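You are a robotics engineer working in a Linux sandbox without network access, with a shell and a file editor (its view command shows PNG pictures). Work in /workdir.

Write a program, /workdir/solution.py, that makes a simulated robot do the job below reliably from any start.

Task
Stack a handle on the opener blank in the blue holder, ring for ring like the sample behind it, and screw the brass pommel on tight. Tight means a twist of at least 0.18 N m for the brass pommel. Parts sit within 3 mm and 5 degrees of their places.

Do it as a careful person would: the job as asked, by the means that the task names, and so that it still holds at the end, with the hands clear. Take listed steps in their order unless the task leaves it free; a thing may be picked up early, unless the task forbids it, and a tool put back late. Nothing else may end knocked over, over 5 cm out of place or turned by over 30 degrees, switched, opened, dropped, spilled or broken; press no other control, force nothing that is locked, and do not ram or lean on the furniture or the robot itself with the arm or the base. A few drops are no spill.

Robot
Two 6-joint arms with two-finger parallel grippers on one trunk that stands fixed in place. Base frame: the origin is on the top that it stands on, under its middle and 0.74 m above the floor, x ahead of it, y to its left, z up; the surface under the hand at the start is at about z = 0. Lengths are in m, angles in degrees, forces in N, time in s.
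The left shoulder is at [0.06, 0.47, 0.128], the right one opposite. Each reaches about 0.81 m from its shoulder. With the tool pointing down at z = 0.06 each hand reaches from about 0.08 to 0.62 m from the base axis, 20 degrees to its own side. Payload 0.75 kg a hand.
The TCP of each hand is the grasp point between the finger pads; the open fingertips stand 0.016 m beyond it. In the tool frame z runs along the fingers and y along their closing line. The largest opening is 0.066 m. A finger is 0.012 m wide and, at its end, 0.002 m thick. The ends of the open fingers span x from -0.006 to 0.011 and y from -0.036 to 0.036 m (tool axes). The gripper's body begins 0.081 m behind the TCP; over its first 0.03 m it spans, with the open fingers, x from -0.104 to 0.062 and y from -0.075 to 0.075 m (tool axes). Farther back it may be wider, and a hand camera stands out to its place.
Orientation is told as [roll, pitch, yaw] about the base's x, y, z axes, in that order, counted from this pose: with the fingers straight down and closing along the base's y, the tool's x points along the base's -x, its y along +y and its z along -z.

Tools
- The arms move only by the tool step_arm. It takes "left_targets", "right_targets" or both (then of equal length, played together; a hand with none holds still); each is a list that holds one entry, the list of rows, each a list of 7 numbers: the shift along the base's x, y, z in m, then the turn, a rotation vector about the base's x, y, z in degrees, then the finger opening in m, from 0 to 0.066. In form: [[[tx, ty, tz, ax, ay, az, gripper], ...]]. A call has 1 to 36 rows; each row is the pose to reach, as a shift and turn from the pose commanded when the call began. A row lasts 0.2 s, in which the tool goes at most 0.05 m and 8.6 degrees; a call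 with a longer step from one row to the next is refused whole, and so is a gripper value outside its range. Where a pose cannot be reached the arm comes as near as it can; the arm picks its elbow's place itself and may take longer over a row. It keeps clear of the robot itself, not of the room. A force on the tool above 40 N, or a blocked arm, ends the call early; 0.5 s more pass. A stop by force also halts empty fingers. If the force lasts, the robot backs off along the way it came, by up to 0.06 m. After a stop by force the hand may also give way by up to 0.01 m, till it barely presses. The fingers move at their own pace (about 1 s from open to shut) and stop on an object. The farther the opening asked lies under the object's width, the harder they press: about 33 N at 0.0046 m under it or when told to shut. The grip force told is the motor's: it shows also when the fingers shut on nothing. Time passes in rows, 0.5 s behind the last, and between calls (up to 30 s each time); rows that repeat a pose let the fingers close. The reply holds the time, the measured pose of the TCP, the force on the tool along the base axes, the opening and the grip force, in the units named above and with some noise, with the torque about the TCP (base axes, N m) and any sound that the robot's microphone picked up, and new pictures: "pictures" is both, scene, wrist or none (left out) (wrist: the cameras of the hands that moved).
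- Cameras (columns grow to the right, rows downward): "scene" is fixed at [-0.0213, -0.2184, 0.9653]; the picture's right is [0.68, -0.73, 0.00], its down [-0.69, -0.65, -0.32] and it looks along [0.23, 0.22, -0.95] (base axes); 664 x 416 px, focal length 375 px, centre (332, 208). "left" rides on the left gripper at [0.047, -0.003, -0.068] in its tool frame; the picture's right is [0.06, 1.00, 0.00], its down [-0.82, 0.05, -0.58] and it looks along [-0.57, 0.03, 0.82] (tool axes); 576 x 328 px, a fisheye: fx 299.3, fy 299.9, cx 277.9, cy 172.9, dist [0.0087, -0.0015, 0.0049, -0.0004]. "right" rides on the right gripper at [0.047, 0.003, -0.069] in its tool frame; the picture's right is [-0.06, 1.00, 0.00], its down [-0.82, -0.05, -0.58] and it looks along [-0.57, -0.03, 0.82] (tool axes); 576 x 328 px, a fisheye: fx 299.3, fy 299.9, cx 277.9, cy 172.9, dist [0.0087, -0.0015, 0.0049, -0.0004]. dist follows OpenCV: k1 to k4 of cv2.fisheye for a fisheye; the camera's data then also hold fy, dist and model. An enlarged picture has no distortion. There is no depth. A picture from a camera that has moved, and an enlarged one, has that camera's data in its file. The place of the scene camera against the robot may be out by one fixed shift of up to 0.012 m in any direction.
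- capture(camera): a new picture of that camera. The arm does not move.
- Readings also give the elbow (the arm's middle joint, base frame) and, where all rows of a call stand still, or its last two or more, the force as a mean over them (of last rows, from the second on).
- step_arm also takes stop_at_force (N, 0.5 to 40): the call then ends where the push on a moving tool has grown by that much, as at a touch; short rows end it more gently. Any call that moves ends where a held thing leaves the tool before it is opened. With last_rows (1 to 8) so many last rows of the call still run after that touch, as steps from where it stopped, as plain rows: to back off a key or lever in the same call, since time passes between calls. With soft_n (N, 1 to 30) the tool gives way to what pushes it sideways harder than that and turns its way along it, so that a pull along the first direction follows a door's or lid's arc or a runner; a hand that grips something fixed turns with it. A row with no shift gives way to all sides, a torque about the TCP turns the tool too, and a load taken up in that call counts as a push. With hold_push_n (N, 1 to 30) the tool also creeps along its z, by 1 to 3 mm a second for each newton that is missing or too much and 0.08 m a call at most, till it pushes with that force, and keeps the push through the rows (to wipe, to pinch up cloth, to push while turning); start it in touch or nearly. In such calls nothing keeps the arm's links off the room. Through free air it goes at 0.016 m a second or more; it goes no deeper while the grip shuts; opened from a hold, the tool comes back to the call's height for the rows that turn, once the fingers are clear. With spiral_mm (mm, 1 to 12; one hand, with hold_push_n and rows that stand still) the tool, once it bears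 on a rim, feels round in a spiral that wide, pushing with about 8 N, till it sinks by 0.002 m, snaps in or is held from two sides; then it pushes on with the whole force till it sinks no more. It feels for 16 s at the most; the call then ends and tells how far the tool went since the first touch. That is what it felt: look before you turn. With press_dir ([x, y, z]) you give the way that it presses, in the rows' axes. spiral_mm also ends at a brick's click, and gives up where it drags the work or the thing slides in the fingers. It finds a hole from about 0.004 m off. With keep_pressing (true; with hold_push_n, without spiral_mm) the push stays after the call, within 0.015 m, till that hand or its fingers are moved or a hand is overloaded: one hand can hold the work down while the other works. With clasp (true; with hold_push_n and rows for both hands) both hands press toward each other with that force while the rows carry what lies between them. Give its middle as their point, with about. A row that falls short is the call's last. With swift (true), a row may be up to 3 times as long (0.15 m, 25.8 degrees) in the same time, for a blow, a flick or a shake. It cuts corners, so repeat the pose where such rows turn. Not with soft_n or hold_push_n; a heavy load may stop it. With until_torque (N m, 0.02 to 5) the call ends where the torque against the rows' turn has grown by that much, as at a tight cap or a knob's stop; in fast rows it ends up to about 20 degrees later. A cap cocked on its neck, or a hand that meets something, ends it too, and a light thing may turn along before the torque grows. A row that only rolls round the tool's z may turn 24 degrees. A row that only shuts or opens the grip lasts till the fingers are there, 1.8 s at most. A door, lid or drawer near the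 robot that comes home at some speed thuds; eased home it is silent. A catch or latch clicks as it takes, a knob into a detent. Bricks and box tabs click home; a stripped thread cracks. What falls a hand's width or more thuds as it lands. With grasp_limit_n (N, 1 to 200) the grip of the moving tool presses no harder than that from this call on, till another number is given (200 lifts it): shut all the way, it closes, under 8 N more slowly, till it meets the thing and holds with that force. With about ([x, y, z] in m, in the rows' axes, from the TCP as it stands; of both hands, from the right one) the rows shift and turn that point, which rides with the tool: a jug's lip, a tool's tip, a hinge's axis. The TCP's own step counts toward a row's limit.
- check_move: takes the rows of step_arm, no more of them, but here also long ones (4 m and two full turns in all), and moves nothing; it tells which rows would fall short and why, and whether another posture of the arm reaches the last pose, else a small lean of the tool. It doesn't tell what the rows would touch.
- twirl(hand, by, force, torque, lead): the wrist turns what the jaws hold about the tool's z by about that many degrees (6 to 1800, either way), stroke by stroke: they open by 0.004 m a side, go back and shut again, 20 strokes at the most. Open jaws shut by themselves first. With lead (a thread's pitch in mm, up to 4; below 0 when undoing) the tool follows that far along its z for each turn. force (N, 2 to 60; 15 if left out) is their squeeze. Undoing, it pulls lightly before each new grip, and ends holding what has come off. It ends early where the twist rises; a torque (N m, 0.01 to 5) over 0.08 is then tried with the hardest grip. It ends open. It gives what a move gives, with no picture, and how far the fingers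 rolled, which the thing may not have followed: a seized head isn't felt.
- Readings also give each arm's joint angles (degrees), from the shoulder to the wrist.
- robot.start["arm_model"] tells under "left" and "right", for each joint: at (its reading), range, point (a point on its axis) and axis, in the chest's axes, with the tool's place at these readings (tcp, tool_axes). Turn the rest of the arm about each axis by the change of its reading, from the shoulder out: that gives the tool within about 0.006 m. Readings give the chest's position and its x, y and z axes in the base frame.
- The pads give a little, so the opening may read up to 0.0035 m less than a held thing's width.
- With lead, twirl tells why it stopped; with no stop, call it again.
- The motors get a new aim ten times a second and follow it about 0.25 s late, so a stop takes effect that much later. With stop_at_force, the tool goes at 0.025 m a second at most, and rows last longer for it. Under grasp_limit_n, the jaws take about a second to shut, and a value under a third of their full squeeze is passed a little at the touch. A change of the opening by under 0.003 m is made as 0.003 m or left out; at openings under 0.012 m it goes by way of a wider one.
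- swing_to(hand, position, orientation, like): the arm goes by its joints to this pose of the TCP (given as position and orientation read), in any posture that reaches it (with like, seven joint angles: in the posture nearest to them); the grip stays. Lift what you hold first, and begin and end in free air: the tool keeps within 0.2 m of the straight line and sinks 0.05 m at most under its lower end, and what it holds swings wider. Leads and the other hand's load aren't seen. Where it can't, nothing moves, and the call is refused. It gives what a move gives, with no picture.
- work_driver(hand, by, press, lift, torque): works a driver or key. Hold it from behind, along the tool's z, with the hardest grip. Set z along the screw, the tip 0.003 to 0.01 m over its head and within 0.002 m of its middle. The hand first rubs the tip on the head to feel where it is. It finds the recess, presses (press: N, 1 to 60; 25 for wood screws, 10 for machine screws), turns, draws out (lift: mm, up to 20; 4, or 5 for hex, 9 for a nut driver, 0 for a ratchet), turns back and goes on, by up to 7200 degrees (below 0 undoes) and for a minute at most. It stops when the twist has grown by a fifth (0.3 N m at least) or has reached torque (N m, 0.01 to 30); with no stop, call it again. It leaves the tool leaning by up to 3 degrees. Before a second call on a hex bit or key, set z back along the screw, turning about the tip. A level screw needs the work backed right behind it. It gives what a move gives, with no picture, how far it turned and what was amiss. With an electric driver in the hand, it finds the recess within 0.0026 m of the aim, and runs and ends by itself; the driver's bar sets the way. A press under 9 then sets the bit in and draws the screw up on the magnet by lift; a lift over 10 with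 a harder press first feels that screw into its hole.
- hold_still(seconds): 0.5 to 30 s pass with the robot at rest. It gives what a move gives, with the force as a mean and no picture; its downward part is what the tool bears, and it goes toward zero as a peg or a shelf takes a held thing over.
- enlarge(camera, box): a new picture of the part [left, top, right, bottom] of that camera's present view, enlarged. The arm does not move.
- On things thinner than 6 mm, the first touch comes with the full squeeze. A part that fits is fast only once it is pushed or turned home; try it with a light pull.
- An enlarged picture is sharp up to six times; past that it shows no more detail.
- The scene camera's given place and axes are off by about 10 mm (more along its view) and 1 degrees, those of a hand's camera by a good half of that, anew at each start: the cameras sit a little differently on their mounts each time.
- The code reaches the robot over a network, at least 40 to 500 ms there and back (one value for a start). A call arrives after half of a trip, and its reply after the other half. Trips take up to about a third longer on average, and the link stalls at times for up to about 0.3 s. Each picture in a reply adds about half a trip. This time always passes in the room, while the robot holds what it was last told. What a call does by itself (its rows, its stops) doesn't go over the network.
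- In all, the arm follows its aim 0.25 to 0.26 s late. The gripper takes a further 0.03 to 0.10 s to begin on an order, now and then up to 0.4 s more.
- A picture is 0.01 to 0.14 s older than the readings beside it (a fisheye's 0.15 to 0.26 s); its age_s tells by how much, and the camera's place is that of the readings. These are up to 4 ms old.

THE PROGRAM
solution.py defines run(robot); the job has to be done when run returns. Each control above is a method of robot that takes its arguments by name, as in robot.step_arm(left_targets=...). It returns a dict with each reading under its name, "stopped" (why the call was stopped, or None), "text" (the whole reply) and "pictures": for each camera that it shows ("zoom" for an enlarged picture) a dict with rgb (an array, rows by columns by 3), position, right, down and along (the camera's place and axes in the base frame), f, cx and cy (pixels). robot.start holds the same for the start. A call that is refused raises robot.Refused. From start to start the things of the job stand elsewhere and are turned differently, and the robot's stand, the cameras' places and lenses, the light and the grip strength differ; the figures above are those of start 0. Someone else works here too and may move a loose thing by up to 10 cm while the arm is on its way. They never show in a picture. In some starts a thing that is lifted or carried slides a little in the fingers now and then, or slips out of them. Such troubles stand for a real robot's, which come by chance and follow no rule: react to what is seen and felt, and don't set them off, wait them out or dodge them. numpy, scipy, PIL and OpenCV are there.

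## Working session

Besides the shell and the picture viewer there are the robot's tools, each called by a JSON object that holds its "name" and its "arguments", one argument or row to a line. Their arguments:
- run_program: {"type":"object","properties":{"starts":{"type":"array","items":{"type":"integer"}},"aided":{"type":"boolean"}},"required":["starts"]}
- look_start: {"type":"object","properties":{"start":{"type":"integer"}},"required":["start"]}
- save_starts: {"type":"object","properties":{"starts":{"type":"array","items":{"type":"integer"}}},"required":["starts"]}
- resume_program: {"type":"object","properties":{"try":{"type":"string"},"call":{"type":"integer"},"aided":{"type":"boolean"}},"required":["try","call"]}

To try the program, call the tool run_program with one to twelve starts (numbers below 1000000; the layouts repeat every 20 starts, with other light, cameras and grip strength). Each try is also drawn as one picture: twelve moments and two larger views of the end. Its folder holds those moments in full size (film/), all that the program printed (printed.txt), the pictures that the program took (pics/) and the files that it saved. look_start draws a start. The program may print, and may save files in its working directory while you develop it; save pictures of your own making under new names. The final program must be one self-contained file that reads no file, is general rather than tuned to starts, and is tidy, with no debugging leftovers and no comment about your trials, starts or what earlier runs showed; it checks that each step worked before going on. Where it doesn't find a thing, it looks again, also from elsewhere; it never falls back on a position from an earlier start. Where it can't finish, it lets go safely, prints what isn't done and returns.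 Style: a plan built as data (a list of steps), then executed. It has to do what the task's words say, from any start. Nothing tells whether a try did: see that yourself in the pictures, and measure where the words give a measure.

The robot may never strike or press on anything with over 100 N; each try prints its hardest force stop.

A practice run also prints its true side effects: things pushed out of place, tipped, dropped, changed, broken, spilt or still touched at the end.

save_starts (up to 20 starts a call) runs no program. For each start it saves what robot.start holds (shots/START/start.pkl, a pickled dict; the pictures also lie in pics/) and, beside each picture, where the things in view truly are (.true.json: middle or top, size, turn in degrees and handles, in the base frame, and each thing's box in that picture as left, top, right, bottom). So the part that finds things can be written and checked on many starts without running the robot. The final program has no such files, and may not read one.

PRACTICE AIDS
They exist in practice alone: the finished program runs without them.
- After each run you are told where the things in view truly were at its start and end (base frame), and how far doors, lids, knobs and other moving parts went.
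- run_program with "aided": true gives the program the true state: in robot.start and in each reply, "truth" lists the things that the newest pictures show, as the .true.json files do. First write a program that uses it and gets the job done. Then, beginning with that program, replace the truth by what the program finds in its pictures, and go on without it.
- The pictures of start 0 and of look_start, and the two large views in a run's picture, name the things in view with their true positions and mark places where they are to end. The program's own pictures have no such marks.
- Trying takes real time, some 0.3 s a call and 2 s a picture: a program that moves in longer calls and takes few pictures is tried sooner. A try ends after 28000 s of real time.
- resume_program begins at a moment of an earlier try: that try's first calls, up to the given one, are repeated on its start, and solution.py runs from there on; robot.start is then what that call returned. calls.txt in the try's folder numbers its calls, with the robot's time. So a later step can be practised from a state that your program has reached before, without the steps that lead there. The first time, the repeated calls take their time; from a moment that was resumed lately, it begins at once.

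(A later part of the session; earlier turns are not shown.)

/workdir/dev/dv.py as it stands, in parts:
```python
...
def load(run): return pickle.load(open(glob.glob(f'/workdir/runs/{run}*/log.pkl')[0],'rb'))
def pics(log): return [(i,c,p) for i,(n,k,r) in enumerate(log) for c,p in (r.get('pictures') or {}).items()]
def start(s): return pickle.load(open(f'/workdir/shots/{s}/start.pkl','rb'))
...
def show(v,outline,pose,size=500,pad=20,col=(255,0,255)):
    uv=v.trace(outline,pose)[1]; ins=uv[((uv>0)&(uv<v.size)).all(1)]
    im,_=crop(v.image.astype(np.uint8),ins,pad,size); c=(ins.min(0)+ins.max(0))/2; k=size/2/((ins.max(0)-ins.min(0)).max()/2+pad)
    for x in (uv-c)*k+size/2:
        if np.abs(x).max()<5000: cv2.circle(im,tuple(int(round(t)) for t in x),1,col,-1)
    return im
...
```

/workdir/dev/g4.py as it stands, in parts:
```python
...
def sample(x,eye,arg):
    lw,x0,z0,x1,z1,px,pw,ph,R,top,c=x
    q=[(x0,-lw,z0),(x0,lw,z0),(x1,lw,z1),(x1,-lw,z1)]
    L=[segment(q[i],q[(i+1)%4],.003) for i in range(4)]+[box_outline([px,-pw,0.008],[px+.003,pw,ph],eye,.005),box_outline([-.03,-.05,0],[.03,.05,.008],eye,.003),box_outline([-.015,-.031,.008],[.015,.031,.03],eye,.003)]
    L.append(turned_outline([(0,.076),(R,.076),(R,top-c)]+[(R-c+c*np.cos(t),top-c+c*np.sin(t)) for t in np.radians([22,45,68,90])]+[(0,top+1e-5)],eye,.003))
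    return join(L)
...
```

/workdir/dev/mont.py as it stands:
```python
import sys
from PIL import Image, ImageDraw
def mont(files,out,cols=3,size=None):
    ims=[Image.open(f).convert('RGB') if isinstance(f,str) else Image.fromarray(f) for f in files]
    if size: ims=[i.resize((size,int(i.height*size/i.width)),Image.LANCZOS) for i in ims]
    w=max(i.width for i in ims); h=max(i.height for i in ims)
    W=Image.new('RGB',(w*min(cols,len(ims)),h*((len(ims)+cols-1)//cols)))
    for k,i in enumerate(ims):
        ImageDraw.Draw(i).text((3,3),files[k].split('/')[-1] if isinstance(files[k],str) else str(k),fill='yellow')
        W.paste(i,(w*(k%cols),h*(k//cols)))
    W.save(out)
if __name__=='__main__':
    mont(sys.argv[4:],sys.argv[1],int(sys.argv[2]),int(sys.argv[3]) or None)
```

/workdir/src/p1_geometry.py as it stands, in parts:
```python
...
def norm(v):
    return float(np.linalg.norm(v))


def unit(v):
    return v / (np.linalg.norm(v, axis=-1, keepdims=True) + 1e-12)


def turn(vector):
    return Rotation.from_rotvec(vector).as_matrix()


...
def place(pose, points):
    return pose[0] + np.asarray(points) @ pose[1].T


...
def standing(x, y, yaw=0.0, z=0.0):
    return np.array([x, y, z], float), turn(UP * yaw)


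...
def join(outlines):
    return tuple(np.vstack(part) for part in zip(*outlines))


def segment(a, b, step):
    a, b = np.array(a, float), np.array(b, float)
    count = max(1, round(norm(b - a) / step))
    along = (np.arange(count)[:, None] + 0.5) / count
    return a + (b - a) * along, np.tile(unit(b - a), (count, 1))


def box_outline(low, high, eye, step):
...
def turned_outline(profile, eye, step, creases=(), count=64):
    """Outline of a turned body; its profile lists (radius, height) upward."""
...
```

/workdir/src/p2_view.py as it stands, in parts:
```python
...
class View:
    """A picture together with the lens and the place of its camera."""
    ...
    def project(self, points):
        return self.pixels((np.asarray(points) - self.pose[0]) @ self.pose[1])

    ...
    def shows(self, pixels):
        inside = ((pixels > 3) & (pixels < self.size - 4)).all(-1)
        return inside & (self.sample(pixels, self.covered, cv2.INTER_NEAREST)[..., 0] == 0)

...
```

```bash
cd /workdir/src; cat > p4_things.py <<'E'

# ---------------------------------------------------------------- what the things look like

RADIUS = 0.013
POMMEL, SLEEVE = "brass pommel", "maple sleeve"
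HEIGHT = {
    "brass ferrule": 0.011, "black spacer": 0.005, "white spacer": 0.005, "red spacer": 0.005,
    "blue spacer": 0.005, "green spacer": 0.005, "yellow spacer": 0.005, "copper ring": 0.005,
    "leather washer": 0.009, SLEEVE: 0.020, POMMEL: 0.018,
}
RINGS = [kind for kind in HEIGHT if kind != POMMEL]

BOARD_HALF, BOARD_TOP, PEDESTAL_TOP = 0.087, 0.009, 0.017
PEGS = np.array([(x, y, PEDESTAL_TOP) for x, y in product((-0.058, 0, 0.058), repeat=2)])
SHOULDER_TOP, ROD_TOP = 0.076, 0.1915

# A tone is log(red / green), log(blue / green) and log brightness against the table's.
# The fourth number is how far that brightness varies.
TONES = {
    "table": (-0.16, -0.19, 0.0, 0.35), "wood": (0.18, -0.25, 0.48, 0.25),
    "holder": (-0.45, 0.28, -0.05, 0.4), "dark": (0.03, -0.04, -0.9, 0.4), "pale": (0.0, -0.03, 0.55, 0.25),
    "brass ferrule": (0.28, -0.9, 0.28, 0.2), POMMEL: (0.28, -0.9, 0.25, 0.25),
    "black spacer": (0.08, -0.08, -0.55, 0.25), "white spacer": (0.01, -0.02, 0.8, 0.2),
    "red spacer": (1.2, -0.4, 0.08, 0.25), "blue spacer": (-0.65, 0.47, 0.2, 0.25),
    "green spacer": (-0.62, -0.58, 0.1, 0.25), "yellow spacer": (0.2, -0.55, 0.58, 0.2),
    "copper ring": (0.47, -0.5, 0.33, 0.2), "leather washer": (0.47, -0.45, -0.18, 0.17),
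    SLEEVE: (0.17, -0.3, 0.55, 0.25),
}


def tone_of(rgb, level):
    rgb = np.asarray(rgb, np.float32) + 8
    logs = np.log(rgb)
    return np.stack([logs[..., 0] - logs[..., 1], logs[..., 2] - logs[..., 1], np.log(rgb.mean(-1)) - level], -1)


def misfit(tones, expected):
    """How unlike the expected tone these are: hue counts most, saturation and brightness less."""
    chroma = np.array(expected[:2])
    vivid, hue = norm(chroma), unit(chroma)
    return (((tones[..., :2] @ hue - vivid) / (0.06 + 0.3 * vivid)) ** 2
            + ((tones[..., :2] @ [-hue[1], hue[0]]) / (0.05 + 0.1 * vivid)) ** 2
            + ((tones[..., 2] - expected[2]) / expected[3]) ** 2)


def table_level(view):
    """Log brightness of the table top in a wide picture."""
    tones = tone_of(view.image[::3, ::3], 0)
    green = (tones[..., 0] < -0.06) & (tones[..., 1] < -0.06)
    return float(np.median(tones[green if green.any() else ~green][:, 2]))


def part_outline(kind):
    half, rim = HEIGHT[kind] / 2, RADIUS - 0.00004
    if kind == POMMEL:
        dome = [(0.0128 * np.cos(a), half - 0.008 + 0.008 * np.sin(a)) for a in np.radians(range(0, 91, 15))]
        profile, creases = [(0, -half), (0.0128, -half), *dome], ()
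    else:
        upper = [(rim, half - 0.0005), (rim - 0.0005, half), (0.0043, half), (0.0033, half - 0.001)]
        profile = [(0.0033, 0), *[(r, -z) for r, z in upper[::-1]], *upper, (0.0033, 0)]
        creases = (2, 3, 4, 5, 6, 7)

    def outline(eye):
        points, tangents = turned_outline(profile, eye, 0.001, creases)
        keep = (np.hypot(*points.T[:2]) > 0.006) | (points[:, 2] * np.sign(eye[2]) > 0)
        return points[keep], tangents[keep]
    return outline


def tip_outline(eye):
    profile = [(0, -0.03), (0.00285, -0.03), (0.00285, -0.0106), (0.003, -0.0104), (0.003, -0.0015), (0.002, 0), (0, 0)]
    points, tangents = turned_outline(profile, eye, 0.0005, creases=(2, 5), count=40)
    keep = points[:, 2] > -0.022
    return points[keep], tangents[keep]


def board_outline(eye):
    points, tangents = box_outline((-BOARD_HALF, -BOARD_HALF, 0), (BOARD_HALF, BOARD_HALF, BOARD_TOP), eye, 0.003)
    return points, tangents


def holder_outline(eye):
    return join([box_outline((-0.03, -0.05, 0), (0.03, 0.05, 0.008), eye, 0.002),
                 box_outline((-0.015, -0.031, 0.008), (0.015, 0.031, 0.03), eye, 0.002)])


def sample_outline(eye):
    label = [(-0.0356, -0.05, 0.003), (-0.0356, 0.05, 0.003), (-0.0284, 0.05, 0.03), (-0.0284, -0.05, 0.03)]
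    return join([*(segment(label[k - 1], label[k], 0.003) for k in range(4)),
                 box_outline((0.0305, -0.04, 0.008), (0.0335, 0.04, 0.223), eye, 0.004),
                 turned_outline([(0, SHOULDER_TOP), (RADIUS, SHOULDER_TOP), (RADIUS, 0.19)], eye, 0.002)])


def lattice(xs, ys, zs):
    return np.array(list(product(xs, ys, zs)), float)


def rim(half_x, half_y, z):
    steps = (-0.8, -0.4, 0, 0.4, 0.8)
    return np.vstack([lattice((-half_x, half_x), np.multiply(steps, half_y), [z]),
                      lattice(np.multiply(steps, half_x), (-half_y, half_y), [z])])


@dataclass(frozen=True)
class Fixture:
    """A large thing: its edges, and groups of points with the surfaces that may show there."""
    name: str
    outline: object
    symmetry_deg: int
    pattern: tuple
    least_score: float


BOARD = Fixture("board", board_outline, 90, (
    (rim(0.08, 0.08, BOARD_TOP), ("wood",)),
    (lattice((-0.029, 0.029), (-0.029, 0.029), [BOARD_TOP]), ("wood",)),
    (rim(0.098, 0.098, BOARD_TOP), ("table", "holder"))), 0.35)
HOLDER = Fixture("holder", holder_outline, 180, (
    (rim(0.024, 0.044, 0.008), ("holder",)),
    (rim(0.039, 0.059, 0.008), ("table", "wood"))), 0.45)
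SAMPLE = Fixture("sample", sample_outline, 360, (
    (lattice([-0.032], (-0.044, -0.038, 0.038, 0.044), [0.016]), ("pale",)),
    (lattice((-0.005, 0.008), (-0.042, -0.036, 0.036, 0.042), [0.008]), ("dark",)),
    (lattice([0.03], (-0.032, -0.024, 0.024, 0.032), (0.1, 0.15, 0.21)), ("pale",)),
    (lattice([0.03], (-0.05, 0.05), (0.1, 0.15, 0.21)), ("table", "wood", "dark")),
    (lattice((-0.005, 0.005), (-0.005, 0.005), [0.19]), (POMMEL, "wood"))), 0.3)

E
cat > p5_find.py <<'E'

# ---------------------------------------------------------------- finding things in a picture

WORK_AREA = np.array([(-0.25, -0.6), (0.75, 0.6)])
SURFACES = ("table", "wood", "holder", "dark", "pale", POMMEL)


class Plan:
    """A grid on the table onto which pictures are laid out flat."""

    def __init__(self, area, cell):
        self.low, self.cell = area[0], cell
        self.xs, self.ys = (np.arange(low, high, cell) for low, high in area.T)

    def pixels(self, view, z):
        x, y = np.meshgrid(self.xs, self.ys, indexing="ij")
        return view.project(np.stack([x, y, np.full_like(x, z)], -1))

    def point(self, index, z):
        return np.r_[self.low + self.cell * np.array(index), z]


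def likeliest(tones, names):
    return np.argmin([misfit(tones, TONES[name]) for name in names], axis=0).astype(np.uint8)


def find_fixture(view, level, fixture, count=1):
    """Poses of up to count such fixtures that the picture shows, best first."""
    plan, border = Plan(WORK_AREA, 0.004), 36
    surfaces = likeliest(tone_of(view.image, level), SURFACES)
    layers = {}
    for points, names in fixture.pattern:
        wanted = np.isin(surfaces, [SURFACES.index(name) for name in names]).astype(np.float32)
        for z in np.unique(points[:, 2]):
            pixels = plan.pixels(view, z)
            layer = view.sample(pixels, wanted)[..., 0] * view.shows(pixels)
            layers[names, z] = np.pad(cv2.GaussianBlur(layer, (0, 0), 0.8), border)
    yaws = np.radians(np.arange(0, fixture.symmetry_deg, 6 if fixture.symmetry_deg < 360 else 10))
    rows, columns = len(plan.xs), len(plan.ys)
    scores = np.ones((len(yaws), rows, columns), np.float32)
    for score, yaw in zip(scores, yaws):
        for points, names in fixture.pattern:
            cells = np.round(points @ turn(UP * yaw).T / plan.cell).astype(int) + border
            score *= sum(layers[names, z][i:i + rows, j:j + columns]
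                         for (i, j, _), z in zip(cells, points[:, 2])) / len(points)
    found = []
    while len(found) < count and scores.max() > fixture.least_score:
        k, i, j = np.unravel_index(scores.argmax(), scores.shape)
        found.append(standing(*plan.point((i, j), 0)[:2], yaws[k]))
        scores[:, max(0, i - 30):i + 30, max(0, j - 30):j + 30] = 0
    return found

E
cd ../dev; cat > f1.py <<'E'
from dv import *
import inspect
src=inspect.getsource(find_fixture).replace('found.append(standing(*plan.point((i, j), 0)[:2], yaws[k]))','found.append((*plan.point((i,j),0)[:2].round(3),round(np.degrees(yaws[k])),round(float(scores.max()),2)))').replace('fixture.least_score','.12'); exec(src)
for s in range(20):
    v=View(start(s)['pictures']['scene']); lv=table_level(v); t=time.time()
    r=[find_fixture(v,lv,f,n) for f,n in((BOARD,3),(HOLDER,2),(SAMPLE,2))]
    print(s,*[' '.join('(%.3f %.3f %d: %.2f)'%x for x in a)+' |' for a in r],'%.1fs'%(time.time()-t))
E
python3 f1.py
```

```text
0 (0.182 -0.236 12: 0.65) (0.402 0.160 36: 0.51) | (0.258 -0.020 0: 0.87) (-0.070 0.068 48: 0.33) | (0.474 -0.140 0: 0.24) | 0.2s
1 (0.074 -0.224 6: 0.95) (0.186 0.196 30: 0.81) (0.626 -0.384 12: 0.26) | (-0.018 0.056 132: 0.38) (0.102 0.112 174: 0.25) | (0.306 -0.112 0: 0.48) | 0.2s
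2 (0.126 0.172 0: 0.92) (0.186 -0.240 0: 0.91) (-0.218 0.492 0: 0.13) | (0.222 -0.016 0: 0.80) (-0.054 0.044 78: 0.35) | (0.434 -0.148 0: 0.79) | 0.2s
3 (0.218 0.108 24: 0.91) (0.278 -0.308 66: 0.34) | (0.298 -0.120 0: 0.79) (0.010 0.000 42: 0.31) | (0.510 -0.248 0: 0.38) | 0.2s
4 (0.298 -0.200 18: 0.86) (0.314 0.236 36: 0.86) (-0.066 0.248 48: 0.13) | (0.310 0.024 0: 0.80) (0.250 0.312 72: 0.15) |  | 0.2s
5 (0.274 -0.196 30: 0.89) (0.294 0.216 0: 0.68) (-0.146 -0.480 0: 0.24) | (0.246 0.008 0: 0.78) (0.266 0.296 42: 0.15) | (0.454 -0.120 0: 0.20) | 0.2s
6 (0.118 -0.208 60: 0.96) (0.146 0.180 78: 0.92) (0.698 -0.344 54: 0.16) | (0.182 -0.048 0: 0.82) (-0.110 0.232 24: 0.59) | (0.394 -0.180 0: 0.40) | 0.2s
7 (0.182 -0.148 30: 0.93) (0.118 0.236 18: 0.93) | (0.146 0.084 0: 0.79) (-0.082 0.000 96: 0.27) | (0.354 -0.044 0: 0.80) | 0.2s
8 (0.246 -0.192 30: 0.88) (0.174 0.184 0: 0.74) (0.666 0.240 48: 0.14) | (0.126 -0.044 84: 0.44) (0.134 0.092 84: 0.38) | (0.394 -0.108 0: 0.87) | 0.2s
9 (0.342 0.200 54: 0.87) (0.202 -0.204 6: 0.74) | (0.262 0.020 0: 0.79) (0.006 -0.024 54: 0.18) | (0.466 -0.112 0: 0.19) | 0.2s
10 (0.190 -0.220 36: 0.96) (0.134 0.236 12: 0.92) (0.578 -0.432 0: 0.22) | (0.174 0.004 0: 0.84) (-0.186 -0.016 90: 0.44) | (-0.034 0.140 180: 0.48) | 0.2s
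11 (0.386 0.116 72: 0.72) (0.342 -0.232 84: 0.65) | (0.286 -0.040 0: 0.84) (0.086 -0.260 12: 0.40) | (0.490 -0.168 0: 0.37) | 0.2s
12 (0.330 0.248 30: 0.94) (0.302 -0.144 0: 0.92) | (0.298 0.052 0: 0.82) (-0.002 0.004 12: 0.25) | (0.510 -0.076 0: 0.71) | 0.2s
13 (0.246 -0.128 0: 0.92) (0.182 0.264 60: 0.91) (0.662 -0.436 0: 0.12) | (0.202 0.056 0: 0.80) (-0.110 0.356 114: 0.27) | (0.414 -0.076 0: 0.70) | 0.2s
14 (0.182 0.232 36: 0.97) (0.254 -0.168 12: 0.93) | (0.258 0.044 0: 0.79) (-0.102 -0.544 78: 0.20) | (0.470 -0.088 0: 0.72) | 0.2s
15 (0.254 -0.176 6: 0.93) (0.158 0.196 72: 0.91) | (0.222 -0.012 0: 0.79) (-0.058 0.056 138: 0.28) | (0.434 -0.140 0: 0.59) | 0.2s
16 (0.374 0.160 18: 0.56) (0.170 -0.188 78: 0.45) (0.666 -0.012 0: 0.12) | (0.206 -0.012 0: 0.90) (0.094 -0.296 6: 0.26) |  | 0.2s
17 (0.286 -0.060 78: 0.92) (0.310 0.328 54: 0.85) (-0.146 0.344 60: 0.15) | (0.266 0.104 0: 0.79) (0.386 0.360 42: 0.16) | (0.474 -0.028 0: 0.34) | 0.2s
18 (0.118 0.196 18: 0.94) (0.230 -0.240 12: 0.90) (-0.210 0.300 60: 0.14) | (0.206 -0.012 0: 0.84) (0.026 -0.104 84: 0.31) | (0.414 -0.144 0: 0.80) | 0.2s
19 (0.150 -0.196 84: 0.92) (0.122 0.180 60: 0.91) (-0.202 0.328 54: 0.17) | (0.206 -0.008 0: 0.82) (-0.214 -0.192 24: 0.21) | (0.414 -0.140 0: 0.70) | 0.2s
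```

```bash
cd /workdir/dev; cat > f2.py <<'E'
from dv import *
np.set_printoptions(precision=2)
pal=np.array([(0,140,0),(200,150,90),(0,80,255),(0,0,0),(255,255,255),(255,220,0),(255,0,255),(0,255,255)],np.uint8); ims=[]
for s,p in((4,(.522,-.106)),(5,(.454,-.12)),(9,(.466,-.112)),(16,(.416,-.142)),(17,(.474,-.028))):
    v=View(start(s)['pictures']['scene']); lv=table_level(v); T=tone_of(v.image,lv); lab=pal[likeliest(T,SURFACES)]
    pose=standing(*p); ims.append(show(v,sample_outline,pose,300)); 
    for pts,n in SAMPLE.pattern: print(s,n,np.median(v.sample(v.project(place(pose,pts)),T),0),end='')
    print(); v.image=lab.astype(np.float32); ims.append(show(v,lambda e:(np.vstack([g[0] for g in SAMPLE.pattern]),)*2,pose,300))
mont(ims[::2]+ims[1::2],'../tmp/a.png',5)
for s,p in((6,(-.11,.232)),(8,(.126,-.044)),(10,(-.186,-.016)),(11,(.086,-.26)),(6,(.182,-.048)),(2,(.222,-.016)),(10,(.174,.004)),(16,(.206,-.012)),(15,(.222,-.012))):
    v=View(start(s)['pictures']['scene']); T=tone_of(v.image,table_level(v)); print(s,np.median(v.sample(v.project(place(standing(*p),HOLDER.pattern[0][0])),T),0))
E
python3 f2.py
```

```text
4 ('pale',) [ 0.05 -0.12  0.66]4 ('dark',) [ 0.07 -0.15 -1.34]4 ('pale',) [ 0.06 -0.14  0.21]4 ('table', 'wood', 'dark') [-0.13 -0.29 -0.15]4 ('brass pommel', 'wood') [ 0.29 -0.95  0.17]
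5 ('pale',) [ 0.02 -0.1   0.73]5 ('dark',) [ 0.1  -0.12 -1.37]5 ('pale',) [ 0.03 -0.14  0.34]5 ('table', 'wood', 'dark') [-0.14 -0.34 -0.24]5 ('brass pommel', 'wood') [ 0.3  -1.52  0.1 ]
9 ('pale',) [ 0.01 -0.07  0.54]9 ('dark',) [ 0.03 -0.06 -1.87]9 ('pale',) [ 0.01 -0.08  0.07]9 ('table', 'wood', 'dark') [-0.18 -0.23 -0.17]9 ('brass pommel', 'wood') [ 0.27 -1.2  -0.19]
16 ('pale',) [ 0.02 -0.04  0.96]16 ('dark',) [ 0.06 -0.07 -1.42]16 ('pale',) [ 0.07 -0.09  0.33]16 ('table', 'wood', 'dark') [-0.01 -0.22 -0.02]16 ('brass pommel', 'wood') [ 0.11 -0.28 -0.92]
17 ('pale',) [ 0.04 -0.08  0.75]17 ('dark',) [ 0.07 -0.1  -1.38]17 ('pale',) [ 0.04 -0.1   0.31]17 ('table', 'wood', 'dark') [-0.13 -0.28 -0.21]17 ('brass pommel', 'wood') [ 0.31 -1.02  0.1 ]
6 [-0.05  0.13 -0.06]
8 [-0.1   0.11  0.05]
10 [-0.14 -0.18 -0.22]
11 [-0.1   0.1  -0.52]
6 [-0.31  0.24  0.09]
2 [-0.35  0.27  0.09]
10 [-0.29  0.24  0.06]
16 [-0.39  0.27  0.02]
15 [-0.31  0.17  0.06]
```

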